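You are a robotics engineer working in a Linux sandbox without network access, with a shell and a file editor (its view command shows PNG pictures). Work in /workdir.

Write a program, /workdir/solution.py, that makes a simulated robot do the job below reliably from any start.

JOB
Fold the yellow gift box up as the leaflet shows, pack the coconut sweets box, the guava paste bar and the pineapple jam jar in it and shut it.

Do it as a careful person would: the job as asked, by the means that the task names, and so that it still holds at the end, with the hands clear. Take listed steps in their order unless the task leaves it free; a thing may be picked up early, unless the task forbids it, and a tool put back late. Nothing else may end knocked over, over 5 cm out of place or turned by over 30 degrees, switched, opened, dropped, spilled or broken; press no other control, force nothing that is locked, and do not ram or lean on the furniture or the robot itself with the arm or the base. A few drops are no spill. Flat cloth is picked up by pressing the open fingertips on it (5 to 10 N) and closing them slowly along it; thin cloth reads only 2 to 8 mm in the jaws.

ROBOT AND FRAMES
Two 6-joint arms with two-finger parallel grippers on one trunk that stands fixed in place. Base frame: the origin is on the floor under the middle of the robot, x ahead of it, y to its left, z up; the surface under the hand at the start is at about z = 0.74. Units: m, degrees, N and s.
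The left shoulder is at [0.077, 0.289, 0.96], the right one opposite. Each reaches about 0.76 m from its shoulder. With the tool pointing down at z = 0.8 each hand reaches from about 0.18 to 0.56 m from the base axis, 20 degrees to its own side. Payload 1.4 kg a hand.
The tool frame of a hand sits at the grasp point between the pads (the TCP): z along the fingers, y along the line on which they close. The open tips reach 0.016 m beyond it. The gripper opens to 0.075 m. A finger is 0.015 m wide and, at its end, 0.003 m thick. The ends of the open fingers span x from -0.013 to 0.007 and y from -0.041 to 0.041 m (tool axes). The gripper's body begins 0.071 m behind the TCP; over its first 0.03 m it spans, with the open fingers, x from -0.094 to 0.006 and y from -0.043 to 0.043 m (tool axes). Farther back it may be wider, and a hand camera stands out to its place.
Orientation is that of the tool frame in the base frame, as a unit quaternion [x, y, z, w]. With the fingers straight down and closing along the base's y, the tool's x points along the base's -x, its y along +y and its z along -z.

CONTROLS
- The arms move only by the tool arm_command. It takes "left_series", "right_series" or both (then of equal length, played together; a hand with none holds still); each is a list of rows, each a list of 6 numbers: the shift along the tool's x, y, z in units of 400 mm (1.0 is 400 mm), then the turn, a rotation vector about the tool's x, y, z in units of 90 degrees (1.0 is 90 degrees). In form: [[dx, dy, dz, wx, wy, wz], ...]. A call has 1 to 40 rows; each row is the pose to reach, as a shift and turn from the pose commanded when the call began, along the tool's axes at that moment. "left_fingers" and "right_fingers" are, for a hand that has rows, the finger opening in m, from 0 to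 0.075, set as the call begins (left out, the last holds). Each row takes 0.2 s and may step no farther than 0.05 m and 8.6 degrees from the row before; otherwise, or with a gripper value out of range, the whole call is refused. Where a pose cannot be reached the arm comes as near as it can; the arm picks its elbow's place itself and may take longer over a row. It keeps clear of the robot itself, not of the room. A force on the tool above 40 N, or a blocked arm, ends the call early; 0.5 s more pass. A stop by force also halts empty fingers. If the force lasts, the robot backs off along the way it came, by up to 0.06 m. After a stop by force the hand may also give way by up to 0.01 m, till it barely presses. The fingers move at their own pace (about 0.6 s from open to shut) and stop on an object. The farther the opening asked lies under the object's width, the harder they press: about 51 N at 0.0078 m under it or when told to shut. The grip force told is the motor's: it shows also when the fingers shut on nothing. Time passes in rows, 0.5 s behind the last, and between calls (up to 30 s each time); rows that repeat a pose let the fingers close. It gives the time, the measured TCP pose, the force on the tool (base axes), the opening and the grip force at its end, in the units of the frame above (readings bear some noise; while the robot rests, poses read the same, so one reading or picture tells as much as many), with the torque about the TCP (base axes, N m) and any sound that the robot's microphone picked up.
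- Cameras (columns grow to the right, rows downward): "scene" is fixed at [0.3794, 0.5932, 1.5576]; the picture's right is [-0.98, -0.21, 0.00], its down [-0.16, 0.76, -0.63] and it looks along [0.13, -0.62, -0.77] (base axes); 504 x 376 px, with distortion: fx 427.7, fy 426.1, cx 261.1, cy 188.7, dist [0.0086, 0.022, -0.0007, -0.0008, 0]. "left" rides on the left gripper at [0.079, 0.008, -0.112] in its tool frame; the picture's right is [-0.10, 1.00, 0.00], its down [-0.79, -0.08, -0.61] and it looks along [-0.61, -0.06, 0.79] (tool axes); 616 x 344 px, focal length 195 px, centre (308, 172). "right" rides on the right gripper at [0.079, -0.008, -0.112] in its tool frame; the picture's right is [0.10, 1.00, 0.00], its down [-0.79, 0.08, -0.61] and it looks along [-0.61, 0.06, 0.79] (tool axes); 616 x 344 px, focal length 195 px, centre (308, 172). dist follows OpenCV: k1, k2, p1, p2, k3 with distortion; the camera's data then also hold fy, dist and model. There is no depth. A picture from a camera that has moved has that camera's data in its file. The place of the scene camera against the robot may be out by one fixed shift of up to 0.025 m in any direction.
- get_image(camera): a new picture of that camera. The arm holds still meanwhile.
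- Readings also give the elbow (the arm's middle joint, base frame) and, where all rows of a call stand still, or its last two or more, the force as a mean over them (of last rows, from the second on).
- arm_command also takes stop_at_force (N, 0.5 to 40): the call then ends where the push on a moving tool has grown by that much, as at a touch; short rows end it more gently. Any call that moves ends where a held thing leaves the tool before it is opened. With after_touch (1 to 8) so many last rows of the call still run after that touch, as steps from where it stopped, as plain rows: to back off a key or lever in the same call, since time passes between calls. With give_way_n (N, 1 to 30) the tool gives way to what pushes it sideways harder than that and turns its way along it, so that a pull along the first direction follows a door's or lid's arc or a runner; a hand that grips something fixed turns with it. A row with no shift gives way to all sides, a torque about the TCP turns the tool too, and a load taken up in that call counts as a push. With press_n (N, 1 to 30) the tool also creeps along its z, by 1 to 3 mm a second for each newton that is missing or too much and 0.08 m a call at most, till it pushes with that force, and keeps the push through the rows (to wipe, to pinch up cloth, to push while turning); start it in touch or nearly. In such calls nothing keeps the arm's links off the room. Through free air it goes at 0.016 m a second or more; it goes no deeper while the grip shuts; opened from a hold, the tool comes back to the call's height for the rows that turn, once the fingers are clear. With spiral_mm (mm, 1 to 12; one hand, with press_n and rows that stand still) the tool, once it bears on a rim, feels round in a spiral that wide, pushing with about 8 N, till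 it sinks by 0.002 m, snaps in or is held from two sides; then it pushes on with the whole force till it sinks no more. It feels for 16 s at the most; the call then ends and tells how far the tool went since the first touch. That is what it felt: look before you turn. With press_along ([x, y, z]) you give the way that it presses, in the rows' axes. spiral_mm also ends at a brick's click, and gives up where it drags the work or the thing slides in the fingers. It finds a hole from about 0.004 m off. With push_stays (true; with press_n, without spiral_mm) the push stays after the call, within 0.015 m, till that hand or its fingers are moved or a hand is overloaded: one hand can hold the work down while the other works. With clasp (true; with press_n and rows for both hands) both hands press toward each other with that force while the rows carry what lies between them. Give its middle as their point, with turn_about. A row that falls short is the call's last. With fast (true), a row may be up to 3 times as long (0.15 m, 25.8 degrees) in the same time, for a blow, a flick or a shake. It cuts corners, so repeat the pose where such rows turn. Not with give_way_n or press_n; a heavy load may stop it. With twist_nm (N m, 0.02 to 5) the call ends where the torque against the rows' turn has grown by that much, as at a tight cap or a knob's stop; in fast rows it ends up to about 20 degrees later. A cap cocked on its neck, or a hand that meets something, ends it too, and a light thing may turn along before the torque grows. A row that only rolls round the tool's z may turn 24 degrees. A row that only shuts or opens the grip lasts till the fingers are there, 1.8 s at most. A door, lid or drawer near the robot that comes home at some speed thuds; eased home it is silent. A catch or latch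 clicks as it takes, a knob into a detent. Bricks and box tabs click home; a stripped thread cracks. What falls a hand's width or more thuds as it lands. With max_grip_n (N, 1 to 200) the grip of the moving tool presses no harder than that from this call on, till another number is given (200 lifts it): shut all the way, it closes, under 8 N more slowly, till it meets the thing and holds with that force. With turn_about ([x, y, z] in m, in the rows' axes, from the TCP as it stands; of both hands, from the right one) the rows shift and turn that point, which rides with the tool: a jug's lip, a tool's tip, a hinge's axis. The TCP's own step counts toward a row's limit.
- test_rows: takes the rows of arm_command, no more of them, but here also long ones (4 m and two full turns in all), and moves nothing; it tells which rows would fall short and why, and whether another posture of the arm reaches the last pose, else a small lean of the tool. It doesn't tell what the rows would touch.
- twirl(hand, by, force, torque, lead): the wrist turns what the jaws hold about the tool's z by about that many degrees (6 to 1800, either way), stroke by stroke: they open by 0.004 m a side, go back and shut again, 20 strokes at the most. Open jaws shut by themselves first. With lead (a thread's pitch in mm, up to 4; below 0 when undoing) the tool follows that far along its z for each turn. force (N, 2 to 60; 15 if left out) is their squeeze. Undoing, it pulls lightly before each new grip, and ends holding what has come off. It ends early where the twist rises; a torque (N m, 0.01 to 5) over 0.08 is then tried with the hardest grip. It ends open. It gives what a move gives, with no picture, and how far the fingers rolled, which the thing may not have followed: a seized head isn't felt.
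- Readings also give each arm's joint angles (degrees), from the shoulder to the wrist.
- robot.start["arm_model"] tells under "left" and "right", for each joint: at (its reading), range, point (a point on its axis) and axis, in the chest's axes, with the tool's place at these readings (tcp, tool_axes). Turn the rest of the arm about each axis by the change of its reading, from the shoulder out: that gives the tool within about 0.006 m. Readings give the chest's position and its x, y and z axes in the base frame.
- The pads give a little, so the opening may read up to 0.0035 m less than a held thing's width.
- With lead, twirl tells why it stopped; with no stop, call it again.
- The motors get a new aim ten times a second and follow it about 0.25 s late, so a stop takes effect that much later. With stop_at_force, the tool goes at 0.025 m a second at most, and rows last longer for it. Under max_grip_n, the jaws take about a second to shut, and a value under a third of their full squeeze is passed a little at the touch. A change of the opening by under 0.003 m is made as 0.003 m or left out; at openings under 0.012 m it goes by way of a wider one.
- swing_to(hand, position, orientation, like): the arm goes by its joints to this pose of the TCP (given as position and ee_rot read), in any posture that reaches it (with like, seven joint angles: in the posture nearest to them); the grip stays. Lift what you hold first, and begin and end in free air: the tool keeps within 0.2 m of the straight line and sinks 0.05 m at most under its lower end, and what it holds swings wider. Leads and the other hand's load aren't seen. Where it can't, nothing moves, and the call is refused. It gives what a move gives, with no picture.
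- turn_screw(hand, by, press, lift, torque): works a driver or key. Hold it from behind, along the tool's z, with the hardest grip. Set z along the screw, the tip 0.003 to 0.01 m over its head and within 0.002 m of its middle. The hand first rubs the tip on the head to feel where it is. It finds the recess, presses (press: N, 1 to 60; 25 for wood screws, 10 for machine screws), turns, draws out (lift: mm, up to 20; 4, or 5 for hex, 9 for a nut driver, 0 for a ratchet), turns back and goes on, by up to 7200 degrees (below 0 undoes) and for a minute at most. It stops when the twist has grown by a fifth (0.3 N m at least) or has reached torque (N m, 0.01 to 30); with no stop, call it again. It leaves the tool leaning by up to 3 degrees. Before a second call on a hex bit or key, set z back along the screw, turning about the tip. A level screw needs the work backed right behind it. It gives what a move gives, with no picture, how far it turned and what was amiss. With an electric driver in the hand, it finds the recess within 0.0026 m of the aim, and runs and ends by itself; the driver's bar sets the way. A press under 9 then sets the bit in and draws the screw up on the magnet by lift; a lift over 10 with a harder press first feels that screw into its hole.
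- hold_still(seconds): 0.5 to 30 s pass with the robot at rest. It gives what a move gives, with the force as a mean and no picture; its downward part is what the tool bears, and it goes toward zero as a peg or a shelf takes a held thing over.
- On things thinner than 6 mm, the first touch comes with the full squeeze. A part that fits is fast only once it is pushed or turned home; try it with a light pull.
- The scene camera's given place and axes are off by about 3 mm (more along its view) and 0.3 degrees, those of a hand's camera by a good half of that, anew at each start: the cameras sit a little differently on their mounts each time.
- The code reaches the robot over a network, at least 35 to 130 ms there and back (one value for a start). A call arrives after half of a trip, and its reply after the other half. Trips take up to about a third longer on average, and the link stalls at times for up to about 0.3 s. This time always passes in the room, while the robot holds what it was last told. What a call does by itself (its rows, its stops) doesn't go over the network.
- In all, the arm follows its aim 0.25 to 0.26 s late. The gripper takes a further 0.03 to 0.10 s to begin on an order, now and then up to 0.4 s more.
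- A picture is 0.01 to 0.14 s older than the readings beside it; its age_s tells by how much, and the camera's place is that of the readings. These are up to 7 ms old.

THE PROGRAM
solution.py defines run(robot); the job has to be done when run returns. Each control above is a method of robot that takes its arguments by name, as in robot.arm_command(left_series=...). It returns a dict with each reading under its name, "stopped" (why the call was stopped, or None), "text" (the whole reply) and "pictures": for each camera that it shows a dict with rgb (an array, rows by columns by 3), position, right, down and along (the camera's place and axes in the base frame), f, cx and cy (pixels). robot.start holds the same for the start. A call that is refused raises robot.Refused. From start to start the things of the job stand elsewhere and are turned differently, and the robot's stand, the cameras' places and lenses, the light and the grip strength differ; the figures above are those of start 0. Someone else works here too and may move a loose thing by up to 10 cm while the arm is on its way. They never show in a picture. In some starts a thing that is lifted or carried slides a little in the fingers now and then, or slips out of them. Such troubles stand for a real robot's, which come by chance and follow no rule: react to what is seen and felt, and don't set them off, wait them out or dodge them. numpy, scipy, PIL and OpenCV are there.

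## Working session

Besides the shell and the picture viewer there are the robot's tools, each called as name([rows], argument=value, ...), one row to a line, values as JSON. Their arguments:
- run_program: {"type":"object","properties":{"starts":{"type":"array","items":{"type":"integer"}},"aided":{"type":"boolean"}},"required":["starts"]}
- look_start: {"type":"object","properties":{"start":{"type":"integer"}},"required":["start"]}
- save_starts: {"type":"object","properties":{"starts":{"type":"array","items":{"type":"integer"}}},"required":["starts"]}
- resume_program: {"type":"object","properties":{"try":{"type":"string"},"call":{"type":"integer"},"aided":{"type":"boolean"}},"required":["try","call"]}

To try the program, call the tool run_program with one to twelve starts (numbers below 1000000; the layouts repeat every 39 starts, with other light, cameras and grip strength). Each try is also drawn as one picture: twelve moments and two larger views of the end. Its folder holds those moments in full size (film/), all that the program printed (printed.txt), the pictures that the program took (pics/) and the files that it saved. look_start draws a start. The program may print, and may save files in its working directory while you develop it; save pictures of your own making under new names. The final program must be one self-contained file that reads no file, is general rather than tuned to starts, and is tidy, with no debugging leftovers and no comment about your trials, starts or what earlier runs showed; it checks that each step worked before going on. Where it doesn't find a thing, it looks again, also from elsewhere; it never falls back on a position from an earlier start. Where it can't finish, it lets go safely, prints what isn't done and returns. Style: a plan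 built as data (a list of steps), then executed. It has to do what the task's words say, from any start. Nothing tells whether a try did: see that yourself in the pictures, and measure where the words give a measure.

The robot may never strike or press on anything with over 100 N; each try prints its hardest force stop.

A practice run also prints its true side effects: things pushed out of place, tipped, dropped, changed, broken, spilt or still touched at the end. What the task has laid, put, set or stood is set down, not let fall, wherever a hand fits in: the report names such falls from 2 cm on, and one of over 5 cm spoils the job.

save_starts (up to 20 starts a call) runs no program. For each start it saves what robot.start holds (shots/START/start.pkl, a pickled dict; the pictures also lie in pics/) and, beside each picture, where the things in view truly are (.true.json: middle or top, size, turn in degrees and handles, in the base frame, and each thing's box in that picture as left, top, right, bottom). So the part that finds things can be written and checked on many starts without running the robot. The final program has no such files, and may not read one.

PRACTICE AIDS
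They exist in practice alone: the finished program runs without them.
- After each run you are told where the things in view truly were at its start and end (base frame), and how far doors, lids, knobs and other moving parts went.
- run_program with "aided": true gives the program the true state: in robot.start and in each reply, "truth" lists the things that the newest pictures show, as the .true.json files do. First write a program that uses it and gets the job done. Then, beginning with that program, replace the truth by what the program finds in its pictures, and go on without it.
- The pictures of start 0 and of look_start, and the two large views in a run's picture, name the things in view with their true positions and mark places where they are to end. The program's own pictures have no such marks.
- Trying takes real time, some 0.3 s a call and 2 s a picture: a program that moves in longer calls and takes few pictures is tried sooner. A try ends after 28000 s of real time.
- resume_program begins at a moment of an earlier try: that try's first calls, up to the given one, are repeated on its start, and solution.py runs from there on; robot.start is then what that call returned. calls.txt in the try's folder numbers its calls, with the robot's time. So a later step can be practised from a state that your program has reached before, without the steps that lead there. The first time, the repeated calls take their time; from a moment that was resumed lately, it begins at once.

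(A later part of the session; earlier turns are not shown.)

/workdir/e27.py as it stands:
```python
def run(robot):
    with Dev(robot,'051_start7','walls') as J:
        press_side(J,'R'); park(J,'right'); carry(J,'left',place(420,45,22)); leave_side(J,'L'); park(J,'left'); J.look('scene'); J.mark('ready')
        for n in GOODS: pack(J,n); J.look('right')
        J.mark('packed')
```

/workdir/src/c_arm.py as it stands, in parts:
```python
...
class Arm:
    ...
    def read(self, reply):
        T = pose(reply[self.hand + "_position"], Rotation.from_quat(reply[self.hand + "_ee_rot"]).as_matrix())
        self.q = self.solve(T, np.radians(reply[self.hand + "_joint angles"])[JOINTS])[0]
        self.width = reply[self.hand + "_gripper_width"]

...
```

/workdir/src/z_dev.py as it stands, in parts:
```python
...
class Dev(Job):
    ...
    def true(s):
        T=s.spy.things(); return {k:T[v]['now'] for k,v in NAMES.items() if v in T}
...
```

```bash
cd /workdir && cat src/d_cal.py src/f_steps.py
```

```text
def tool(tip, lean=0., heading=0., roll=0.):
    """Hand pose with its fingertips at tip (mm), leaning toward a heading, and rolled about the fingers."""
    R = rot("z", heading) @ rot("y", -lean) @ np.diag([-1., 1, -1]) @ rot("z", -roll)
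    return pose(np.array(tip) / 1000 - R @ TIP, R)

def mount(rig, hand):
    c = rig.robot.start["pictures"][hand] if not hasattr(rig,'mounts') else None
    arm = rig.arm[hand]
    return inv(arm.chain(arm.q0)[0]) @ cam_pose(c)

def calibrate(rig, B):
    M = {h: mount(rig, h) for h in HANDS}
    views = []
    for (u, v, z, lean, heading, roll) in ((20,130,100,10,-20,-40),(-40,110,60,20,-20,40),(90,110,70,15,-30,-50),(-20,120,70,35,-30,0)):
        P = {}
        for h, s in zip(HANDS, (1, -1)):
            p = apply(B, np.array([u, 0, z]) / 1000) + [0, s * v / 1000, 0]
            P[h] = tool(p * 1000, lean + (s < 0) * 10, heading * s + (s < 0) * 20, roll * s)
        rig.move(**P, hold=2)
        for h in HANDS:
            c = rig.picture(h); arm = rig.arm[h]
            X, n, m, res = fit_flat(c, inv(arm.pose() @ M[h]) @ B)
            if n > 100: views.append((h, arm.q.copy(), arm.way.copy(), X))
    pts = np.array([[-.1, .15, 0], [-.1, -.15, 0], [.2, 0, 0]])
    def f(x):
        E = {"left": x[:14], "right": x[14:28]}; Bx = on_table(*x[28:]); r = []
        for h, q, way, X in views:
            arm = rig.arm[h]; T = arm.chain(q + arm.bias(q, way, E[h]))[0]
            D = inv(T) @ Bx @ inv(X) @ inv(M[h] @ twist(E[h][8:]))
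            r.append(np.r_[D[:3, 3] / .001, rotvec(D) / .003])
        sig = np.r_[np.radians([.7, 1, 1, 2, 2, 2, .7, .5]), [.002] * 3, [.003] * 3]
        return np.r_[np.ravel(r), x[:14] / sig, x[14:28] / sig]
    r = least_squares(f, np.r_[np.zeros(28), planar(B)], x_scale=.01)
    print('cal rms', np.sqrt(np.mean(r.fun[:-28] ** 2)), np.degrees(r.x[:8]).round(1), np.degrees(r.x[14:22]).round(1), r.x[8:11], r.x[22:25], diff(on_table(*r.x[28:]), B))
    rig.mount = {}
    for h, e in zip(HANDS, (r.x[:14], r.x[14:28])):
        rig.arm[h].errors = e; rig.arm[h].goal = rig.arm[h].pose(); rig.mount[h] = M[h] @ twist(e[8:])
    return on_table(*r.x[28:])

def aim(at, z, x, point=(0, 0, 16)):
    """Hand pose with the fingers along z, the camera's side toward x, and a point of the hand (mm) at a place (mm)."""
    z = unit(z); y = unit(np.cross(z, x)); R = np.stack([np.cross(y, z), y, z], 1)
    return pose((np.array(at) - R @ point) / 1000, R)

def hinge(name, angles={}):
    """Frame of a crease in the box: x into the flat panel, y along the crease, z up."""
    parent, at, out, _ = PANELS[name]
    return panel_poses(angles)[parent] @ pose((at[0] / 1000, at[1] / 1000, CARD / 2), rot("z", np.degrees(np.arctan2(out[1], out[0]))))

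def jaws(angle, out, along, lean=0., camera=1, up=0., tilt=None, gap=0.):
    """Hand pose in a crease's frame: fingertips at a point of the flap, fingers in the flap's plane toward the crease."""
    point = rot("y", -angle) @ np.array([out, along, up])
    R = rot("y", -(angle if tilt is None else tilt)) @ rot("z", lean)
    return aim(point, R @ (-1, 0, 0), R @ (0, camera, 0), (0, -camera * gap / 2, 16))

def polar(r, angle, along=0., off=0.):
    """Point (mm) in a crease's frame, on a flap that stands at an angle; off is toward the flap's outer face."""
    return rot("y", -angle) @ np.array([r, along, -off])

def place(x, y, yaw): return on_table(x / 1000, y / 1000, np.radians(yaw))
def lift(mm): return pose((0, 0, mm / 1000))

def insist(rig, hand, tries=1, most=8.):
    """Push harder by what the hand has fallen short under its load."""
    arm = rig.arm[hand]
    for _ in range(tries):
        T = arm.pose(); miss = apply(arm.goal, TIP) - apply(T, TIP)
        if norm(miss) < .002: return
        _, points, axes = arm.chain(arm.q)
        J = np.cross(axes, apply(T, TIP) - points).T
        push = arm.push + np.linalg.solve(J / STIFFNESS @ J.T + 5e-4 * np.eye(3), miss)
        rig.move(**{hand: arm.goal}, push={hand: push * min(1, most / norm(push))}, hold=1)

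def poke(at, lean, heading, camera, point=(0, 0, 16)):
    """Hand pose with the fingertips at a place (mm), leaning toward a heading, the camera's side toward another."""
    return aim(at, rot("z", heading) @ rot("y", -lean) @ (0, 0, -1), rot("z", heading) @ rot("y", -lean) @ rot("z", camera - heading) @ (1, 0, 0), point)
# ---------------------------------------------------------------- steps

SIDES = {"L": 1, "R": -1}
WORKER = {"L": "left", "R": "right"}
OTHER = {"left": "right", "right": "left"}
SIGN = {"left": 1, "right": -1}
NO_PUSH = (0, 0, 0)
BACK_PLACE = place(378, 255, -90)
PARK = {"left": tool((330, 330, 930), 15, -20), "right": tool((330, -230, 930), 15, 20)}


class Job:
    def __init__(self, robot):
        self.rig = Rig(robot)
        self.box = None
        self.angle = {}
        self.grip = {}

    def move(self, hand, path=None, opening=None, push=None, **options):
        if opening is not None:
            options["fingers"] = {hand: opening / 1000}
        if push is not None:
            options["push"] = {hand: push}
        return self.rig.move(**{hand: path}, **options)

    def crease(self, name):
        return self.box @ hinge(name, self.angle)

    def wait(self, seconds):
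        self.rig.take(self.rig.robot.hold_still(seconds=seconds))

    def at_front(self, hand, angle=None, out=22, box=None):
        """Pose of the hand that holds the front wall."""
        if isinstance(self.grip[hand], np.ndarray):
            return (self.box if box is None else box) @ self.grip[hand]
        angle = self.angle["front"] if angle is None else angle
        return (self.box if box is None else box) @ hinge("front") @ jaws(angle, out, *self.grip[hand])


def take_front(job, hand, v, lean, camera):
    job.grip[hand] = (-v, lean, camera)
    T = job.at_front(hand)
    job.move(hand, [lift(25) @ T @ pose((0, 0, -.06)), T @ pose((0, 0, -.045))], opening=30, hold=1)
    job.move(hand, T, step=.012, hold=1)
    job.move(hand, opening=0, hold=4, max_grip_n=40)
    job.note("pinch", hand)


def leave_front(job, hand):
    job.move(hand, job.at_front(hand), push=NO_PUSH, hold=1)
    job.move(hand, opening=22, hold=2)
    T = job.at_front(hand)
    job.move(hand, [T @ pose((0, 0, -.045)), lift(25) @ T @ pose((0, 0, -.06))], step=.015)
    del job.grip[hand]


def carry(job, hand, goal):
    job.move(hand, [job.at_front(hand, box=between(job.box, goal, s)) for s in (.25, .5, .75, 1)], push=NO_PUSH, hold=1)
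    job.box = goal


def park(job, hand):
    job.move(hand, PARK[hand], push=NO_PUSH, step=.04, turn=8)


def fold_back(job):
    carry(job, "left", BACK_PLACE)
    a = job.angle["front"]
    W = lambda p, lean=55: job.crease("back") @ poke(p, lean, 180, -90)
    job.rig.move(left=lift(42) @ job.at_front("left", a - 19), right=W((230, 0, 70)), fingers={"right": 0})
    job.move("right", W((218, 0, 14)), hold=1)
    job.move("right", W((190, 0, 6)), step=.012, hold=1)
    job.move("left", job.at_front("left", a - 6), step=.01)
    leave_front(job, "left")
    D = lambda z, lean=40: job.box @ poke((-20, 0, z), lean, 0, -90)
    job.move("left", D(85), opening=0)
    job.move("left", D(25), hold=1)
    job.move("left", D(3), step=.008)
    job.move("left", [D(3)] * 2, push=(0, 0, -12))
    job.look("right")
    edge = [polar(200, t) + (-16, 0, -19) for t in (15, 30)]
    job.move("right", [W(p) for p in edge + [polar(175, 45), polar(173, 60)]] + [W(polar(171, t), 65) for t in (75, 90, 100)], step=.02, hold=2)
    job.move("right", [W(polar(173, t), 65) for t in (85, 70, 55)] + [W(polar(190, 40), 65), W(polar(170, 22), 72), W(polar(68, 38, 0, 10), 70)], step=.02)
    def bend(t, force):
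        job.move("right", W(polar(68, t, 0, 3), np.clip(190 - t, 56, 70)), push=job.crease("back")[:3, :3] @ polar(0, t, 0, -force), step=.008)
    for t in (60, 80, 100, 120, 138):
        bend(t, min(2.3, t / 45))
    job.note("135", *HANDS)
    job.move("left", D(3), push=NO_PUSH)
    away = D(3) @ pose((0, 0, -.065))
    job.move("left", [away, job.box @ poke((-120, 0, 62), 33, 0, -90), job.box @ poke((-175, 0, 75), 18, 0, -90)], step=.015)
    job.note("left gone", "right")
    force, last = 2.5, polar(68, 158, 0, 3)
    for _ in range(6):
        tip = apply(inv(job.crease("back")) @ job.rig.arm["right"].pose(), TIP) * 1000
        if tip[2] < last[2] + 2:
            break
        height = max(tip[2] - 14, last[2])
        run = np.sqrt(68 ** 2 - height ** 2) - np.sqrt(68 ** 2 - tip[2] ** 2)
        job.move("right", W((tip[0] - .7 * run, 0, height), 52), push=(0, 0, -force), step=.006, hold=1)
        job.note(force, "right")
        force += .6
    job.wait(15)
    job.note("dwelt", "right")
    tip = apply(inv(job.crease("back")) @ job.rig.arm["right"].pose(), TIP) * 1000
    job.box = job.box @ pose(((tip - last)[0] / 1000, 0, 0))
    job.move("right", [W(polar(68, t, 0, 8), 60) for t in (140, 120, 100, 70)], push=NO_PUSH, step=.025)
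    job.angle["back"] = 88
    job.move("right", [W((70, 0, 70), 60), W((130, 0, 130), 45)])
    job.look("left")


def bend_front(job, hand, angle, force=1):
    start, job.angle["front"] = job.angle["front"], angle
    job.move(hand, [job.at_front(hand, a) for a in np.linspace(start, angle, 5)[1:]], push=(0, 0, -force), hold=1)


def hold_for(job, hand, goal):
    """Take the front wall near its end on the hand's own side, and bring the box to a place."""
    s = SIGN[hand]
    take_front(job, hand, s * 58, s * -30, -s)
    bend_front(job, hand, 88)
    carry(job, hand, goal)
    job.move(hand, job.at_front(hand), push=(0, 0, -3), hold=1)


def turn_back(job):
    take_front(job, "left", -20, 0, 1)
    park(job, "right")
    bend_front(job, "left", 118, 2)
    job.note("bent", "left")
    job.wait(20)
    bend_front(job, "left", 80)
    carry(job, "left", place(440, 190, -12))


def let_go(job, hand):
    bend_front(job, hand, 70, 0)
    leave_front(job, hand)
    park(job, hand)
    job.look("scene")


def fold_ear(job, name):
    """Sweep an ear round with the fingertips, far enough that it stays square."""
    side, end = name[-1], 1 if name[0] == "b" else -1
    hand, s = WORKER[side], SIDES[side]
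    wall = hinge(PANELS[name][0]) @ pose(R=rot("y", -job.angle[PANELS[name][0]]))
    first, last = ((53, 78, 135), (52, 55, 105)) if end > 0 else ((44, 95, 100), (42, 105, 100))
    def at(t, r=36, off=4., height=22):
        c, n = cs(t)
        point = np.array([height, end * s * (95 + r * c + off * n), r * n - off * c])
        lean, heading, camera = (np.interp(t, (30, 130), pair) for pair in zip(first, last))
        return job.box @ poke(apply(wall, point / 1000) * 1000, lean, -s * heading, s * camera)
    job.move(hand, [lift(70) @ at(0, 85, 28), at(0, 75, 28, 32)], opening=0, hold=1)
    job.move(hand, [at(0, 40, 28), at(0, 39, 10)] + [at(t) for t in range(10, 161, 15)], step=.012, hold=1)
    job.note("bent", *HANDS)
    job.wait(5)
    job.move(hand, [at(t) for t in (140, 120, 100, 80)] + [at(80, 36, 25), lift(50) @ at(80, 36, 50)], step=.015)
    job.note("rest")


def at_side(job, side, point, out, opening=0, u=-15, front=24):
    """Hand pose at a side wall: the inner fingertip at a point (mm outward of the crease, and up), leaning outward."""
    s = SIDES[side]
    R = rot("x", -s * out) @ rot("y", -front)
    return job.box @ aim((u, s * (98.2 + point[0]), point[1]), R @ (0, 0, -1), R @ (-1, 0, 0), (0, -s * opening / 2, 16))


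def inner_face(outer, rolled, r=30, off=1.5):
    """Point on the inner half of a side wall, as the outer half rises and the inner one rolls over."""
    way = lambda a: np.array(cs(a))
    return (0, 1.4) + 51.1 * way(outer) + 6.9 * way(outer + rolled / 2) + r * way(outer + rolled) + off * way(outer + rolled - 90)


def nudge(job, side):
    hand, s = WORKER[side], SIDES[side]
    at = lambda u, v=108, z=110: job.box @ poke((u, s * v, z), 50, -s * 80, s * 130)
    job.move(hand, [at(40, 175), at(105, 160), at(105)], opening=0, hold=1)
    job.move(hand, at(45), step=.012, hold=1)
    job.move(hand, [at(85), at(90, 175)], step=.012)


def raise_side(job, side):
    hand, s = WORKER[side], SIDES[side]
    holder = OTHER[hand]
    at = lambda point, opening=0: at_side(job, side, point, 45, opening)
    edge = job.box @ pose((0, -s * .2, 0))
    raised = lift(6) @ edge @ pose(R=rot("x", s * 7)) @ inv(edge) @ job.box
    job.rig.move(**{holder: job.at_front(holder, job.rest - 10, box=raised), hand: at((135, 70))}, fingers={hand: 0}, push={holder: NO_PUSH})
    job.move(hand, at((125, 12)), hold=1)
    job.note("lifted", *HANDS)
    job.move(hand, at((92, 6)), step=.012, hold=1)
    job.move(holder, job.at_front(holder), step=.01, push=(0, 0, -3), hold=1)
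    job.move(hand, [at(108 * np.array(cs(a)) - (15, 18)) for a in (20, 35)] + [at(inner_face(45, 12, off=3.5)), at(inner_face(60, 12, 24, 3.5))], step=.015)
    job.look(hand)


def roll_side(job, side):
    hand, s = WORKER[side], SIDES[side]
    for outer, rolled, opening, force in ((75, 10, 12, 1.5), (90, 15, 24, 2), (90, 40, 36, 2.5), (90, 65, 46, 3)):
        c, n = cs(outer + rolled - 90)
        job.move(hand, at_side(job, side, inner_face(outer, rolled, 24, 2), 45, opening), opening=opening, step=.012,
                 push=job.box[:3, :3] @ (0, -s * force * c, -force * n))
    for rolled, r, low, force in ((90, 24, 22, 4), (110, 25, 20, 5), (125, 27, 17, 6), (140, 29, 15, 6), (155, 32, 14, 7)):
        tip = inner_face(90, rolled, r)
        span = np.array([2.5, low]) - tip
        out = min(45, np.degrees(np.arctan2(-span[1], span[0])))
        job.move(hand, at_side(job, side, tip, out, norm(span)), opening=norm(span), push=(0, 0, -force), step=.008, max_grip_n=25, hold=1)
        job.note(rolled, hand)
    T = at_side(job, side, (-3.5, 16), 0)
    job.move(hand, T, push=(0, 0, -8), hold=1)
    job.move(hand, opening=0, hold=5, max_grip_n=40)
    job.note("shut", *HANDS)
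    job.grip[hand] = inv(job.box) @ T


def take_side(job, side):
    hand = WORKER[side]
    job.move(hand, at_side(job, side, (-3.5, 75), 0), opening=30, hold=1)
    T = at_side(job, side, (-3.5, 22), 0)
    job.move(hand, T, step=.012, hold=1)
    job.move(hand, opening=0, hold=4, max_grip_n=40)
    job.grip[hand] = inv(job.box) @ T


def leave_side(job, side):
    hand = WORKER[side]
    job.move(hand, job.at_front(hand), push=NO_PUSH, hold=1)
    job.move(hand, opening=28, hold=2)
    job.move(hand, lift(70) @ job.at_front(hand), step=.015)
    del job.grip[hand]


def fold_tuck(job, hand, v=0, camera=1, slant=0):
    at = lambda angle, tilt=None, gap=0: job.crease("tuck") @ jaws(angle, 27, v, slant, camera, tilt=tilt) @ pose((0, -camera * gap / 2000, 0))
    job.move(hand, [lift(45) @ at(0, 20), lift(25) @ at(0, 20)], opening=44, hold=1)
    job.move(hand, at(0, 20), step=.012, hold=1)
    job.move(hand, opening=0, hold=4, max_grip_n=30)
    job.note("pinch", hand)
    job.move(hand, [at(a) for a in (25, 40, 55, 68)], hold=2)
    job.note("bent", hand)
    for angle, tilt, gap, force in ((78, 66, 8, 3), (90, 62, 14, 3.5), (103, 58, 20, 4), (117, 55, 24, 4), (131, 52, 28, 4.5), (145, 52, 28, 4.5)):
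        job.move(hand, at(angle, tilt, gap), opening=gap, push=job.crease("tuck")[:3, :3] @ polar(0, angle, 0, -force), step=.008)
        job.note(angle, hand)
    job.wait(5)
    job.move(hand, [at(a, 52, 40) for a in (120, 95, 70)], opening=40, push=NO_PUSH)
    job.move(hand, at(70, 60, 40) @ pose((0, 0, -.04)), step=.015)
    job.angle["tuck"] = 80
    job.note("rest")


def fold_wing(job, side, first=(60, 85, 100), last=(62, 55, 70)):
    hand, s = WORKER[side], SIDES[side]
    lid = job.crease("lid") @ pose(R=rot("y", -job.angle["lid"]))
    def at(t, r=32, off=4., height=52):
        c, n = cs(t)
        point = np.array([height, s * (87.3 + r * c + off * n), r * n - off * c])
        lean, heading, camera = (np.interp(t, (30, 130), pair) for pair in zip(first, last))
        return job.box @ poke(apply(inv(job.box) @ lid, point / 1000) * 1000, lean, -s * heading, s * camera)
    job.move(hand, [lift(40) @ at(0, 90, 28), at(0, 75, 28)], opening=0, hold=1)
    job.move(hand, [at(0, 34, 28), at(0, 33, 10)] + [at(t) for t in range(10, 161, 15)] + [at(168)], step=.012, hold=1)
    job.note("bent", *HANDS)
    job.wait(5)
    job.move(hand, [at(t) for t in (140, 120, 100, 80)] + [at(80, 32, 25), lift(30) @ at(80, 32, 60)], step=.015)
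    job.note("rest")


def at_corner(job, hand, open_, on_lid, lean, opening, v=0, back=0):
    """Hand pose with the far fingertip on the lid, so many mm from its free edge, and the near one before the tuck flap."""
    way = lambda a: np.array([cs(a)[0], 0, cs(a)[1]])
    point = np.array([57.5, v, 52.4]) + (108.5 - on_lid) * way(180 - open_) + (1.4 + back) * way(90 - open_)
    return job.box @ aim(point, way(lean - 90), (0, -1, 0), (0, -opening / 2, 16))


def close_lid(job, hand):
    at = lambda *a, **k: at_corner(job, hand, *a, **k)
    job.move(hand, [lift(50) @ at(85, 14, 14, 75, back=12), at(85, 14, 14, 75, back=12)], opening=75, hold=1)
    job.note("over", hand)
    job.move(hand, [at(a, r, 14, 75) for a, r in ((75, 16), (60, 20), (48, 24), (38, 27))], step=.012, hold=1)
    job.note("down", hand)
    job.mark("lid_down")
    for open_, lean, opening in ((36, 12, 50), (35, 14, 40), (33, 16, 31)):
        job.move(hand, at(open_, 28, lean, opening), opening=opening, step=.008, hold=1, max_grip_n=20)
        job.note((open_, opening), hand)
    job.move(hand, [at(a, 28, 48 - a, 31) for a in (28, 22, 17)], step=.006, hold=1, push=(0, 0, -1.5))
    job.note("in", hand)
    job.move(hand, at(15, 28, 30, 62), opening=62, hold=2)
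    job.note("open", hand)
    job.move(hand, at(0, 26, 25, 62), step=.006, hold=1, push=(0, 0, -6))
    job.note("shut", hand)
    job.move(hand, lift(70) @ at(0, 26, 25, 62), push=NO_PUSH)


GOODS = {"coconut sweets box": dict(width=42, height=30, depth=13, v=51, grip=5),
         "guava paste bar": dict(width=36, height=24, depth=13, v=-51, grip=5),
         "pineapple jam jar": dict(width=43, height=39, depth=18, v=-1.5, grip=10)}
PACK_LEAN = 32


def pack(job, name):
    good, hand = GOODS[name], "right"
    arm = job.rig.arm[hand]
    held = lambda item, tilt=0: item @ pose((0, 0, (good["height"] - good["depth"]) / 1000)) @ pose(R=rot("x", tilt)) @ poke((1, 0, 0), PACK_LEAN, 0, 180)
    item = job.find(name)
    options = [held(item @ pose(R=rot("z", turn)), tilt * np.sign(item[0, 1]) * cs(turn)[0]) for tilt in range(0, 25, 4) for turn in (180, 0)]
    for T in options:
        solved = [arm.solve(lift(z) @ T, arm.q0) for z in (0, 90)]
        if all(ok and np.degrees(q[2]) > 22 and np.all(np.abs(q - arm.limits.mean(1)) < np.diff(arm.limits)[:, 0] / 2 - .1) for q, ok in solved):
            break
    print(name, np.round(T[:3, 2], 2))
    job.move(hand, [lift(90) @ T, lift(45) @ T], opening=72, hold=1)
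    job.move(hand, T, step=.012, hold=1)
    job.move(hand, opening=0, hold=8, max_grip_n=good["grip"])
    job.note("grip", hand)
    S = held(job.box @ pose((-.003, good["v"] / 1000, CARD)))
    job.move(hand, [lift(90) @ T, pose(job.box[:3, :3] @ (-.03, 0, .1)) @ S, lift(60) @ S], hold=2)
    job.note("over", hand)
    job.move(hand, S, step=.01, hold=2)
    job.note("down", hand)
    job.move(hand, opening=good["width"] + 6, hold=2)
    job.move(hand, [lift(30) @ S, pose(job.box[:3, :3] @ (-.03, 0, .08)) @ S], step=.015)


def press_side(job, side):
    hand = WORKER[side]
    at = lambda z: job.box @ poke((-12, SIDES[side] * 94, z), 30, 60 * -SIDES[side], 150 * SIDES[side])
    job.move(hand, at(80), opening=0, hold=2)
    job.move(hand, at(54), step=.008, hold=1)
    for force in (6, 12):
        job.move(hand, [at(52)] * 2, push=(0, 0, -force), hold=1)
        job.note(force, hand)
    job.move(hand, at(85), push=NO_PUSH)
```

```bash
cd /workdir && cat src/z_dev.py dry.py plan.py mk ang.py b8.py pics.py; cat e15.py e22.py e25.py e26.py
```

```text
# ---- development aids
import pickle, time
np.set_printoptions(precision=4, suppress=True, linewidth=200)
DOWN = np.diag([-1., 1, -1])
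def diff(A,B): return np.round(np.r_[(A[:3,3]-B[:3,3])*1000, np.degrees(rotvec(A[:3,:3]@B[:3,:3].T))],1)
class Spy:
    def __init__(s,robot): s.robot=robot; s.start=robot.start; s.Refused=robot.Refused; s.log=[]; s.n=0; s.last=robot.start; s.rig=None; s.marks={}
    def __getattr__(s,name):
        def call(**kw):
            r=getattr(s.robot,name)(**kw); s.n+=1
            if r.get('truth') is not None: s.last=r
            e=dict(n=s.n,name=name,r={k:v for k,v in r.items() if k!='text'},kw={k:v for k,v in kw.items() if not k.endswith('series')})
            if s.rig: e['arm']={h:dict(command=a.command,goal=a.goal,errors=a.errors.copy(),way=a.way,q=a.q) for h,a in s.rig.arm.items()}
            s.log.append(e)
            extra=[l for l in r['text'].split('\n') if not l.startswith(('t:','left_','right_','chest','left joints','right joints','taken','stops so far','hardest press','stopped in'))]
            if extra or r['stopped']: print('  !',s.n,(r['stopped'] or '')[:90],[e[-110:] for e in extra])
            if 'out of reach' in r['text'] and name!='test_rows': raise RuntimeError('reach')
            return r
        return call
    def things(s): return {t['name'].replace('yellow gift box ','').replace('yellow gift box','box'):t for t in s.last.get('truth') or []}
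    def angles(s,tag=''):
        T=s.things(); b=T.get('box',{})
        print(s.n,tag,b.get('centre'),b.get('yaw'),b.get('tilt'),' '.join(''.join(w[0] for w in k.split())+'=%.0f'%t['now'] for k,t in sorted(T.items()) if abs(t.get('now',0))>1.5))
    def mark(s,name,state):
        s.marks[name]=(s.n,pickle.dumps(state)); print('MARK',name,s.n)
    def save(s): pickle.dump(s.log,open('log.pkl','wb')); pickle.dump(s.marks,open('marks.pkl','wb'))
def true_box(things):
    T={t['name']:t for t in things}; b=T['yellow gift box']
    known={'front wall':(-56.5,0),'back wall':(56.5,0),'left outer wall':(0,98.2),'right outer wall':(0,-98.2)}
    flat={'left inner wall':(0,156.2),'right inner wall':(0,-156.2),'left wall top':(0,149.3),'right wall top':(0,-149.3),'left front ear':(-82.7,95),'right front ear':(-82.7,-95),'left back ear':(82.7,95),'right back ear':(82.7,-95)}
    P=[(0,0)];Q=[b['centre'][:2]]
    for n,p in {**known,**flat}.items():
        t=T.get('yellow gift box '+n)
        if t and t['pivot'][2]<0.743 and (n in known or abs(t['now'])<1): P.append(p);Q.append(t['pivot'][:2])
    P=np.array(P)@[1,1j]/1000;Q=np.array(Q)@[1,1j]
    a=np.angle(np.sum((Q-Q.mean())*np.conj(P-P.mean()))) if len(P)>6 else np.radians(b['yaw']+90); t=Q.mean()-P.mean()*np.exp(1j*a)
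    return on_table(t.real,t.imag,a)
def freeze(rig,**kw):
    return dict(arm={h:dict(a.__dict__) for h,a in rig.arm.items()},rig={k:v for k,v in rig.__dict__.items() if k not in('robot','reply','arm')},**kw)
def thaw(spy,run,name):
    n,blob=pickle.load(open(f'/workdir/runs/{run}/marks.pkl','rb'))[name]; S=pickle.loads(blob)
    rig=Rig.__new__(Rig); rig.robot=spy; rig.reply=spy.start; rig.__dict__.update(S['rig']); rig.arm={}
    for h,d in S['arm'].items(): rig.arm[h]=Arm.__new__(Arm); rig.arm[h].push=np.zeros(3); rig.arm[h].__dict__.update(d)
    if 'left_position' in spy.start: rig.take(spy.start)
    spy.n=n; spy.rig=rig
    return rig,S
class Lab:
    def __init__(s,robot,run,name):
        s.spy=Spy(robot); s.rig,s.S=thaw(s.spy,run,name); s.B=s.S['B']
    def see(s,tag='',cam='scene',expect=None):
        if type(s.spy.robot).__name__=='Mock':
            if expect is not None: s.B=expect
            return s.B
        s.rig.picture(cam); s.spy.angles(tag)
        try: s.B=true_box(s.spy.last['truth'])
        except KeyError: print('no box')
        return s.B
    def tip(s,h,B=None): return (apply(inv(s.B if B is None else B)@s.rig.arm[h].pose(),TIP)*1000).round().astype(int).tolist()
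    def err(s,h): a=s.rig.arm[h]; return (inv(s.B)[:3,:3]@(apply(a.pose(),TIP)-apply(a.goal,TIP))*1000).round().astype(int).tolist()
    def rep(s,tag='',*hands): s.spy.angles(str(tag)+''.join(' %s%s e%s w%.0f'%(h[0],s.tip(h),s.err(h),s.rig.arm[h].width*1000) for h in hands).replace(', ',','))
    def now(s,name,default=0): return default if type(s.spy.robot).__name__=='Mock' else s.spy.things().get(name,{}).get('now',default)
    def mark(s,name,**kw): s.spy.mark(name,freeze(s.rig,B=s.B,**kw))
    def wait(s,t): s.rig.take(s.spy.hold_still(seconds=t))
Z0=(0,0,0)

NAMES={'front':'front wall','back':'back wall','lid':'lid','tuck':'tuck flap'}
for _s,_w in (('L','left'),('R','right')): NAMES.update({'fear'+_s:_w+' front ear','bear'+_s:_w+' back ear','outer'+_s:_w+' outer wall','top'+_s:_w+' wall top','inner'+_s:_w+' inner wall','wing'+_s:_w+' lid wing'})
class Dev(Job):
    def __init__(s,robot,run,name):
        s.spy=Spy(robot); s.rig,S=thaw(s.spy,run,name); s.mock=type(robot).__name__=='Mock'
        s.box=S.get('B'); s.angle={}; s.grip={}; s.__dict__.update(S.get('job',{}))
    def true(s):
        T=s.spy.things(); return {k:T[v]['now'] for k,v in NAMES.items() if v in T}
    def look(s,cam):
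        if s.mock: return
        s.rig.picture(cam); s.note('look '+cam)
        try: s.box=true_box(s.spy.last['truth']); s.angle.update({k:v for k,v in s.true().items() if k in s.angle and not(k=='front' and s.grip)})
        except KeyError: print('no box')
    def note(s,tag='',*hands):
        if s.mock: return
        t=str(tag)
        for h in hands:
            a=s.rig.arm[h]; p=apply(inv(s.box)@a.pose(),TIP)*1000; e=p-apply(inv(s.box)@a.goal,TIP)*1000
            t+=' %s(%d,%d,%d)e(%d,%d,%d)w%.0f'%(h[0],*p.round(),*e.round(),a.width*1000)
        try:
            B=true_box(s.spy.last['truth']); d=diff(B,s.box); b=s.spy.things()['box']; t+=' box%+d,%+d,%+d'%(d[0],d[1],d[5])+(' z%d t%d'%(b['centre'][2]*1000-741,b['tilt']) if b['tilt'] or b['centre'][2]>.742 else '')
        except KeyError: pass
        print(s.spy.n,t,' '.join('%s=%.0f'%kv for kv in s.true().items() if abs(kv[1])>1.5))
    def find(s,name):
        if s.mock: t=[t for t in __import__('json').load(open(__import__('glob').glob('/workdir/shots/7/pics/*scene*.true.json')[0])) if t['name']==name][0]
        else:
            if name not in s.spy.things(): s.rig.picture('scene')
            if name not in s.spy.things(): s.rig.picture('right')
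            t=s.spy.things()[name]
        return pose((*t['centre'][:2],.75),rot('z',t['yaw']))
    def mark(s,name): s.spy.mark(name,freeze(s.rig,job={k:v for k,v in s.__dict__.items() if k not in('spy','rig','mock')}))
    def do(s,f,*a):
        f(s,*a); s.mark('_'.join([f.__name__]+[x for x in a if isinstance(x,str)]))
    def __enter__(s): return s
    def __exit__(s,*a): s.spy.save()
"""dry run of solution.py against a kinematic mock: python3 dry.py RUN CALL | START"""
import sys,runpy,copy
from chk import *
class Mock:
    class Refused(Exception): pass
    def __init__(s,st):
        s.start=st; s.base=start(7) if 'arm_model' not in st else st; s.arm={h:Arm(s.base,h) for h in HANDS}; s.r=dict(st); s.r.setdefault('text','')
        for a in s.arm.values(): a.read(st)
        s.cmd={h:a.chain(a.q)[0] for h,a in s.arm.items()}
    def arm_command(s,**kw):
        for h,a in s.arm.items():
            if h+'_series' in kw:
                for row in kw[h+'_series']:
                    T=s.cmd[h]@pose(np.array(row[:3])*.4,spin(np.array(row[3:])*np.pi/2)); q,ok=a.solve(T,a.q)
                    if ok: a.q=q
                s.cmd[h]=T; T=a.chain(a.q)[0]
                s.r[h+'_position']=T[:3,3].tolist(); s.r[h+'_ee_rot']=Rotation.from_matrix(T[:3,:3]).as_quat().tolist(); s.r[h+'_joint angles']=np.degrees(np.insert(a.q,2,0)).tolist()
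            if h+'_fingers' in kw: s.r[h+'_gripper_width']=kw[h+'_fingers']
        s.n=getattr(s,'n',0)+1; P={h:arm_parts(h,a.q,s.r[h+'_gripper_width']) for h,a in s.arm.items()}
        d=dist(P['left'],P['right'],far=.012)
        if d[1]: print('call',s.n,'arms',round(d[0]*1000),d[1:],file=sys.stderr)
        for h in HANDS:
            V=np.concatenate([apply(U,p.V) for p,U in P[h]]); x=V[V[:,2]<.88,0].min(initial=1)
            if V[:,1].min()<-.47: print('call',s.n,h,'wall',round(V[:,1].min(),3),file=sys.stderr)
            d=dist(P[h],GOODS,far=.005)
            if d[1] and 'G' in sys.argv: print('call',s.n,h,'goods',round(d[0]*1000),d[1:],file=sys.stderr)
            if x<.175: print('call',s.n,h,'body',round(x,3),file=sys.stderr)
        s.r['stopped']=None; s.r['text']=''; return dict(s.r)
    def swing_to(s,**k): return dict(s.r,stopped=None,text='')
    def hold_still(s,seconds): return dict(s.r)
    def get_image(s,camera): return dict(s.r,pictures={camera:s.base['pictures'][camera]},text='',stopped=None)
if __name__=='__main__':
    st=[e for e in log(sys.argv[1]) if e['n']<=int(sys.argv[2]) and 'left_position' in e['r']][-1]['r']
    os.makedirs('/tmp/dry',exist_ok=True); os.chdir('/tmp/dry')
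    import io,contextlib
    try:
        with contextlib.redirect_stdout(io.StringIO()): runpy.run_path('/workdir/solution.py')['run'](Mock(st))
        print('dry ok')
    except Exception as e:
        import traceback; tb=traceback.extract_tb(e.__traceback__)
        print('FAIL',repr(e)[:200]); [print('   ',f.lineno,f.name,f.line[:150]) for f in tb if f.filename.endswith('solution.py') and f.name not in('move','motor_path')]
"""offline rating of steps: rate_step(setup, step, *args)"""
from chk import *
class Paper(Job):
    def __init__(s,box,angle,grip={},at={}):
        s.box=box; s.angle=dict(angle); s.grip=dict(grip); s.T=dict(PARK); s.w={h:0 for h in HANDS}; s.states=[]; s.rig=s
        for h in grip: s.T[h]=s.at_front(h)
        s.T.update(at)
    def move(s,hand=None,path=None,opening=None,left=None,right=None,fingers={},**k):
        P={h:p for h,p in (('left',left),('right',right),(hand,path)) if p is not None}
        P={h:[p] if isinstance(p,np.ndarray) else list(p) for h,p in P.items()}
        if opening is not None: s.w[hand]=opening/1000
        s.w.update(fingers)
        for i in range(max(map(len,P.values()),default=0)):
            for h,p in P.items(): s.T[h]=p[min(i,len(p)-1)]
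            s.states.append((dict(s.T),dict(s.w),s.box,dict(s.angle)))
        return True
    def note(s,*a): pass
    def look(s,*a): pass
    def wait(s,*a): pass
    def report(s,every=1,boxes=False,show=None,eye=(-.1,-.5,.45)):
        m={h:(99,) for h in HANDS}; arms=(40,); bx=1; g=40; wall=0; cache={}; hit=(30,); low=1
        for k,(T,w,B,ang) in list(enumerate(s.states))[::every]:
            P={}
            for h in HANDS:
                key=(h,T[h].tobytes(),w[h])
                if key not in cache:
                    q,mm,j=ik(h,T[h]); cache[key]=p=arm_parts(h,q,w[h],T[h]); m[h]=min(m[h],(round(mm),'J%d@%d'%(j,k)))
                    bx=min(bx,bodyx(p)); g=min(g,dist(p,GOODS,far=.04)[0]*1000); wall=min(wall,min(apply(U,x.V)[:,1].min() for x,U in p)); low=min(low,lowest(p))
                    if boxes:
                        d=dist([x for x in p if x[0].name!='finger'],box_parts(B,ang),far=.03); hit=min(hit,(round(d[0]*1000),h[0],d[1],d[2],k))
                P[h]=cache[key]
            d=dist(P['left'],P['right'],far=.04); arms=min(arms,(round(d[0]*1000),d[1],d[2],k))
        return 'L%s R%s arms%s bx%d goods%d wall%d low%d'%(m['left'],m['right'],arms,bx*1000,g,wall*1000,(low-.74)*1000)+(' box%s'%(hit,) if boxes else '')
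    def draw(s,ks,eye=(-.1,-.5,.45),f=800):
        ims=[]
        for k in ks:
            T,w,B,ang=s.states[k]; at=B[:3,3]+[0,0,.07]
            ims.append(render([(TAB,(200,200,200)),(box_parts(B,ang),(40,190,240))]+[(arm_parts(h,ik(h,T[h])[0],w[h],T[h]),(150,110,110) if h=='left' else (110,150,110)) for h in HANDS],at+B[:3,:3]@eye,at,f=f,size=(500,380)))
        sheet(ims,n=2)
def quick(J,h,every=1):
    seen={}
    for k,(T,*_) in list(enumerate(J.states))[::every]:
        key=T[h].tobytes()
        if key not in seen:
            q,m,j=ik(h,T[h]); seen[key]=(round(m),j,k)
    return min(seen.values())
DONE=dict(front=88,back=88,lid=5,fearL=90,bearL=90,outerL=90,topL=83,innerL=97,fearR=90,bearR=90,outerR=90,topR=83,innerR=97)
#!/bin/bash
cd /workdir; cat src/*.py "$@" > solution.py; python3 -m py_compile solution.py; date
from lib import *
Lg=log(sys.argv[1]); lo,hi=int(sys.argv[2]),int(sys.argv[3])
for e in Lg:
    if lo<=e['n']<=hi and e['r'].get('truth'):
        T={t['name'].replace('yellow gift box ',''):t for t in e['r']['truth']}; b=T.get('yellow gift box',{})
        print(e['n'],e['name'][:4],e['r'].get('t'),b.get('centre'),b.get('tilt'),' '.join('%s=%.0f'%(k,T[v]['now']) for k,v in NAMES.items() if v in T and (k in sys.argv[4:] or len(sys.argv)==4 and abs(T[v]['now'])>1.5)))
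from chk import *
def state(run,n):
    Lg=log(run); e=[e for e in Lg if e['n']<=n and 'left_position' in e['r']][-1]; r=e['r']; P={}
    for h in HANDS:
        a=ARM[h]; a.errors=e['arm'][h]['errors']; a.read(r); P[h]=arm_parts(h,a.q+a.bias(a.q,e['arm'][h]['way']),r[h+'_gripper_width'])
    T={t['name'].replace('yellow gift box ',''):t for t in r['truth']}
    N={'front':'front wall','back':'back wall','lid':'lid','tuck':'tuck flap'}
    for s,w in (('L','left'),('R','right')): N.update({'fear'+s:w+' front ear','bear'+s:w+' back ear','outer'+s:w+' outer wall','top'+s:w+' wall top','inner'+s:w+' inner wall','wing'+s:w+' lid wing'})
    ang={k:T[v]['now'] for k,v in N.items() if v in T}
    return P,true_box(r['truth']),ang
if __name__=='__main__':
    ims=[]; eye=np.array(eval(sys.argv[3]),float)
    for n in eval(sys.argv[2]):
        P,B,ang=state(sys.argv[1],n); at=B[:3,3]+[0,0,.06]
        print(n,[(h[0],round(d[0]*1000),d[1:]) for h in HANDS for d in [dist([p for p in P[h] if p[0].name!='finger'],box_parts(B,ang))]])
        ims.append(render([(TAB,(200,200,200)),(box_parts(B,ang),(40,190,240))]+[(P[h],(150,110,110) if h=='left' else (110,150,110)) for h in P],at+apply(B,eye)-B[:3,3],at,f=800,size=(500,380)))
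    sheet(ims,n=2)
import sys,glob,cv2,numpy as np
run=glob.glob(f'/workdir/runs/{sys.argv[1]}*')[0]
F=sorted(glob.glob(run+'/pics/*.png'))
if len(sys.argv)>2: F=[f for f in F if any(('/%03d_'%int(k)) in f for k in sys.argv[2].split(','))] if sys.argv[2]!='all' else F
print([f.split('/')[-1] for f in F])
ims=[cv2.imread(f) for f in F]; ims=[cv2.resize((255*(i/255.)**.75).astype(np.uint8),(int(i.shape[1]*344/i.shape[0]),344)) for i in ims]
ims=[np.pad(i,((0,0),(0,616-i.shape[1]),(0,0))) for i in ims]; ims+=[ims[0]*0]*(len(ims)%2)
cv2.imwrite('/workdir/v/a.png',np.vstack([np.hstack(ims[i:i+2]) for i in range(0,len(ims),2)]))
def run(robot):
    spy=Spy(robot); rig,S=thaw(spy,'022_start7','edge'); B=S['B']
    try:
        h='left'; A=rig.arm[h]
        def tips():
            w=A.width/2; return (apply(inv(B)@A.pose(),np.array([[0,-w,.016],[0,w,.016]]))*1000).round(1).tolist()
        def rep(t=''): print(tips(),round(A.width*1000,1),rig.reply[h+'_grip_force'],rig.reply[h+'_wrist_force'],end=' '); spy.angles(t)
        H=B@hinge('front')
        P=lambda r,z,t,w: H@jaws(0,r,-30,-15,-1,z,90+t,w)
        rig.move(left=P(-9,60,-14,72),fingers={h:.072}); rig.picture('scene')
        rig.move(left=P(-9,20,-14,72)); rig.settle(h); rep()
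        rig.move(left=P(-9,2,-14,72),step=.006); rep()
        rig.move(left=[A.goal]*3,push={h:(0,0,-12)}); rep()
        rig.move(fingers={h:0},hold=8,max_grip_n=8); rep('shut')
        for t in (0,25,45):
            rig.move(left=P(-4,2,t,A.width*1000),turn=3); rep(t)
        rig.move(fingers={h:.06},hold=3); rep('open')
        rig.move(left=P(-4,2,45,60),push={h:(0,0,0)}); rep()
        J=lambda a,r=18,**k: H@jaws(a,r,-30,-15,-1,**k)
        rig.move(left=[P(-4,15,10,60),J(65)]); rep('straddle')
        rig.move(fingers={h:0},hold=4,max_grip_n=25); rep('pinch')
        spy.mark('pinch',freeze(rig,B=B))
        for top in (95,115,130,145):
            rig.move(left=[J(a) for a in np.linspace(top-40,top,5)],push={h:(0,0,-3)}); rep(top)
            rig.move(left=[J(a) for a in np.linspace(top,top-35,5)]); rep()
            rig.move(fingers={h:.04},hold=3); rep('rest')
            if top<145: rig.move(fingers={h:0},hold=4)
        rig.move(left=J(115,80),push={h:(0,0,0)}); robot.hold_still(seconds=20)
        rig.picture('scene');spy.angles('free')
    finally: spy.save()
def run(robot):
    with Dev(robot,'031_start7','turned') as J:
        J.rig.resync(*HANDS); J.grip['left']=(25,0,1); J.angle['front']=46; J.box=place(410,260,-90); J.rest=68
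        J.do(fold_back); J.do(turn_back); J.do(let_go,'left')
        J.do(hold_for,'right',place(450,155,5)); J.look('right'); J.do(fold_ear,'bearL'); J.do(fold_ear,'fearL'); J.look('left'); J.do(raise_side,'L'); J.do(roll_side,'L')
def tips(J,h,s=1):
    a=J.rig.arm[h]; T=inv(J.box)@a.pose()
    return [ (apply(T,(0,k*a.width/2,.016))*1000)[1:].round().astype(int).tolist() for k in (-s,s)]
def raise2(job, side):
    hand, s = WORKER[side], SIDES[side]
    holder = OTHER[hand]
    at = lambda point, opening=0: at_side(job, side, point, 45, opening)
    edge = job.box @ pose((0, -s * .2, 0))
    raised = lift(6) @ edge @ pose(R=rot("x", s * 7)) @ inv(edge) @ job.box
    job.rig.move(**{holder: job.at_front(holder, job.rest - 10, box=raised), hand: at((135, 70))}, fingers={hand: 0}, push={holder: NO_PUSH})
    job.move(hand, at((125, 12)), hold=1)
    job.move(hand, at((92, 6)), step=.012, hold=1)
    job.move(holder, job.at_front(holder), step=.01, push=(0, 0, -3), hold=1)
    job.move(hand, [at(108 * np.array(cs(a)) - (15, 18)) for a in (20, 35)] + [at(inner_face(45, 12, off=3.5)),at(inner_face(60, 12, 24,off=3.5))], step=.015)
    job.look(hand)

def nudge(job,side):
    hand,s=WORKER[side],SIDES[side]
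    at=lambda u,v=108,z=110: job.box@poke((u,s*v,z),50,-s*80,s*130)
    job.move(hand,[at(40,175),at(105,160),at(105)],opening=0,hold=1); job.note('behind',hand)
    job.move(hand,[at(40)],step=.012,hold=1); job.note('nudged',hand)
    job.move(hand,[at(85),at(90,175)],step=.012); job.note('off',hand)
def run(robot):
    with Dev(robot,'044_start7','fold_ear_fearL') as J:
        h='left'; J.look(h); J.do(nudge,'L'); J.look(h); J.do(raise2,'L')
        W=lambda a,F: J.box[:3,:3]@(0,-F*cs(a)[0],-F*cs(a)[1])
        for outer,rolled,w,F in ((75,10,12,1.5),(90,15,24,2),(90,40,36,2.5),(90,65,46,3)):
            tip=inner_face(outer,rolled,24,2)
            J.move(h,at_side(J,'L',tip,45,w,front=24),opening=w,step=.012,push=W(outer+rolled-90,F))
        J.note('up'); J.mark('up')
        for rolled,r,low,F in ((90,24,22,4),(110,25,20,5),(125,27,17,6),(140,29,15,6),(155,32,14,7),(168,34,14,8)):
            tip = inner_face(90, rolled, r)
            span = np.array([2.5, low]) - tip
            out = np.degrees(np.arctan2(-span[1], span[0]))
            J.move(h, at_side(J, 'L', tip, min(out,45), norm(span),front=24), opening=norm(span), push=(0,0,-F), step=.008, max_grip_n=25,hold=1)
            J.note((rolled, round(out), tip.round().tolist(), tips(J,h)))
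        J.mark('near')
        P=lambda z,o=0: at_side(J,'L',(-3.5,z),o,0,u=-15,front=24)
        J.move(h,P(14),opening=0,step=.003,push=(0,0,-10),hold=6,max_grip_n=7); J.note(('shut',tips(J,h)))
        J.move(h,opening=0,hold=4,max_grip_n=40); J.note('hard',h)
        J.move(h,[P(15)]*2,push=NO_PUSH,hold=1)
        J.move(h,opening=24,hold=3); J.note('open',h)
        J.move(h,P(80),hold=1)
        J.look(h); J.mark('pressed')
def run(robot):
    with Dev(robot,'049_start7','pressed') as J:
        J.rig.resync(*HANDS); take_side(J,'L'); leave_front(J,'right'); J.note('front free'); carry(J,'left',place(435,212,5)); J.move('left',J.at_front('left'),push=(0,0,-3),hold=1); J.look('right'); J.mark('sidehold')
        J.do(fold_ear,'bearR'); J.do(fold_ear,'fearR'); J.look('right'); J.do(raise_side,'R'); J.do(roll_side,'R')
        leave_side(J,'R'); J.look('right'); J.mark('walls')
```

```bash
cd /workdir && python3 -c "
import json,glob
f=glob.glob('shots/7/pics/*scene*.true.json')[0]; T=json.load(open(f)); print(type(T), list(T)[:5] if isinstance(T,dict) else len(T))
" && python3 - <<'E'
import re
s=open('/workdir/src/z_dev.py').read()
s=s.replace("__import__('json').load(open(__import__('glob').glob('/workdir/shots/7/pics/*scene*.true.json')[0]))","__import__('json').load(open(__import__('glob').glob('/workdir/shots/7/pics/*scene*.true.json')[0]))['things']")
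open('/workdir/src/z_dev.py','w').write(s)
E
./t e27.py
```

```text
<class 'dict'> ['time_s', 'things']
resume 051_start7 187
dry ok
```

resume_program(try="051_start7", call=187, aided=true)

```text
start 7: the program ran to its end; ended at 471 s after 37 calls; force stops 0; side effects: none; picture: runs/052_start7/film.png
truly, at the start (base frame, m): yellow gift box middle [0.481, 0.098, 0.741], turned -84.0 degrees; coconut sweets box middle [0.59, -0.188, 0.765], turned -86.0 degrees; yellow gift box inside top [0.485, 0.099, 0.743], turned -84.0 degrees; guava paste bar middle [0.505, -0.188, 0.762], turned -86.0 degrees; pineapple jam jar middle [0.423, -0.189, 0.769], turned -89.0 degrees; yellow gift box front wall middle [0.399, 0.09, 0.741], turned to 0.0 degrees (shut 90.0, open 0.0); yellow gift box left front ear middle [0.389, 0.209, 0.741], turned to -0.0 degrees (shut 90.0, open 0.0); yellow gift box right front ear middle [0.412, -0.029, 0.741], turned to -0.0 degrees (shut 90.0, open 0.0); yellow gift box left outer wall middle [0.469, 0.222, 0.741], turned to -0.0 degrees (shut 90.0, open 0.0); yellow gift box left wall top middle [0.466, 0.25, 0.741], turned to 0.0 degrees (shut 90.0, open 0.0); sweets board middle [0.505, -0.188, 0.745], turned -89.0 degrees; yellow gift box left inner wall middle [0.463, 0.278, 0.741], turned to 0.0 degrees (shut 90.0, open 0.0); yellow gift box right inner wall middle [0.498, -0.082, 0.741], turned to 0.0 degrees (shut 90.0, open 0.0); yellow gift box right outer wall middle [0.493, -0.025, 0.741], turned to -0.0 degrees (shut 90.0, open 0.0); yellow gift box right wall top middle [0.496, -0.054, 0.741], turned to 0.0 degrees (shut 90.0, open 0.0); yellow gift box back wall middle [0.563, 0.106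, 0.741], turned to -0.0 degrees (shut 90.0, open 0.0)
truly, at the end (base frame, m): yellow gift box middle [0.418, 0.051, 0.741], turned -66.0 degrees; coconut sweets box middle [0.395, 0.092, 0.758], turned -160.0 degrees; yellow gift box inside top [0.421, 0.052, 0.743], turned -66.0 degrees; guava paste bar middle [0.432, -0.001, 0.755], turned -156.0 degrees; pineapple jam jar middle [0.415, 0.044, 0.762], turned -156.0 degrees; yellow gift box front wall middle [0.366, 0.028, 0.767], turned to 89.2 degrees (shut 90.0, open 0.0); yellow gift box lid middle [0.468, 0.073, 0.847], turned to 3.5 degrees (shut 90.0, open 0.0); yellow gift box tuck flap middle [0.464, 0.072, 0.924], turned to -0.1 degrees (shut 90.0, open 0.0); yellow gift box right wall top middle [0.457, -0.036, 0.793], turned to 80.5 degrees (shut 90.0, open 0.0); yellow gift box left wall top middle [0.379, 0.138, 0.793], turned to 83.3 degrees (shut 90.0, open 0.0); yellow gift box back wall middle [0.47, 0.074, 0.767], turned to 89.1 degrees (shut 90.0, open 0.0); yellow gift box right front ear middle [0.427, -0.049, 0.766], turned to 89.5 degrees (shut 90.0, open 0.0); yellow gift box right inner wall middle [0.455, -0.033, 0.769], turned to 98.6 degrees (shut 90.0, open 0.0); yellow gift box left front ear middle [0.349, 0.124, 0.766], turned to 89.5 degrees (shut 90.0, open 0.0); yellow gift box left inner wall middle [0.38, 0.134, 0.768], turned to 95.8 degrees (shut 90.0, open 0.0); yellow gift box right outer wall middle [0.458, -0.039, 0.767], turned to 89.5 degrees (shut 90.0, open 0.0)
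truly, parts that move: yellow gift box front wall turns from 90 (shut) to 0 (open) degrees: 0 at the start, 0 to 89.2 on the way, 89.2 at the end; yellow gift box left front ear turns from 90 (shut) to 0 (open) degrees: -0 at the start, -0 to 89.8 on the way, 89.5 at the end; yellow gift box right front ear turns from 90 (shut) to 0 (open) degrees: -0 at the start, -0.9 to 147.4 on the way, 89.5 at the end; yellow gift box left outer wall turns from 90 (shut) to 0 (open) degrees: -0 at the start, -0 to 90.4 on the way, 89.5 at the end; yellow gift box left wall top turns from 90 (shut) to 0 (open) degrees: 0 at the start, 0 to 83.3 on the way, 83.3 at the end; yellow gift box left inner wall turns from 90 (shut) to 0 (open) degrees: 0 at the start, 0 to 97.7 on the way, 95.8 at the end; yellow gift box right inner wall turns from 90 (shut) to 0 (open) degrees: 0 at the start, 0 to 106.7 on the way, 98.6 at the end; yellow gift box right outer wall turns from 90 (shut) to 0 (open) degrees: -0 at the start, -0 to 90.5 on the way, 89.5 at the end
190 6 r(-10,-97,55)e(2,-3,3)w0 box+0,+0,+0 front=88 fearL=90 outerL=90 topL=83 innerL=97 fearR=90 bearR=90 outerR=90 topR=80 innerR=99 wingR=5
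191 12 r(-10,-97,54)e(2,-3,2)w0 box+0,+0,+0 front=88 fearL=90 outerL=90 topL=83 innerL=97 fearR=90 bearR=90 outerR=90 topR=80 innerR=99 wingR=5
199 look scene box-2,+0,-1 fearL=90 outerL=90 topL=83 innerL=96 fearR=90 outerR=90 topR=80 innerR=99 wingR=5
MARK ready 199
coconut sweets box [ 0.08  0.54 -0.84]
202 grip r(78,-277,25)e(0,1,-2)w44 box+0,+0,+0 fearL=90 outerL=90 topL=83 innerL=96 fearR=90 bearR=90 outerR=90 topR=80 innerR=99 wingR=5
203 over r(-8,50,74)e(-6,-1,-6)w44 box+0,+6,+3 front=88 back=88 lid=4 fearL=90 outerL=90 topL=83 innerL=96 fearR=90 topR=80 innerR=99
  ! 204 stopped in row 8 (right hand): the held thing left the tool; the commanded pose is now the []
  ! 205  ['heard: click, click']
205 down r(-5,51,21)e(0,0,0)w42 box+0,+6,+3 front=89 back=89 lid=4 fearL=90 outerL=90 topL=83 innerL=96 fearR=90 outerR=90 topR=80 innerR=99
208 look right box+0,+6,+3 front=89 back=89 lid=4 fearL=90 outerL=90 topL=83 innerL=96 fearR=90 topR=80 innerR=99
guava paste bar [-0.04  0.53 -0.85]
211 grip r(-19,-251,18)e(-2,2,-3)w36 box+0,+0,+0 front=89 outerL=90 topL=83 innerL=96 fearR=90 bearR=90 outerR=90 topR=80 innerR=99 wingR=5
212 over r(-9,-50,68)e(-7,1,-6)w36 box+0,+0,+0 front=89 back=89 lid=4 topL=83 innerL=96 fearR=90 bearR=90 outerR=90 topR=80 innerR=99 wingR=5
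213 down r(-8,-52,13)e(-6,-1,-1)w36 box+0,+0,+0 front=89 back=89 lid=4 fearL=90 topL=83 innerL=96 fearR=90 bearR=90 outerR=90 topR=80 innerR=99 wingR=5
216 look right box+0,+0,+0 front=89 back=89 lid=4 topL=83 fearR=90 bearR=90 outerR=90 topR=80 innerR=99 wingR=5
pineapple jam jar [-0.01  0.53 -0.85]
219 grip r(-95,-220,29)e(-3,0,-2)w42 box+0,+0,+0 front=89 outerL=90 topL=83 fearR=90 bearR=90 outerR=90 topR=80 innerR=99 wingR=5
220 over r(-9,-2,78)e(-7,0,-5)w42 box+0,+0,+0 front=89 back=89 lid=4 fearL=90 topL=83 innerL=96 fearR=90 outerR=90 topR=80 innerR=99
221 down r(-7,-3,24)e(-5,-2,1)w42 box+0,+0,+0 front=89 back=89 lid=4 fearL=90 topL=83 innerL=96 fearR=90 bearR=90 outerR=90 topR=80 innerR=99
224 look right box+0,+0,+0 front=89 back=89 lid=4 fearL=90 topL=83 innerL=96 fearR=90 outerR=90 topR=80 innerR=99
MARK packed 224
```

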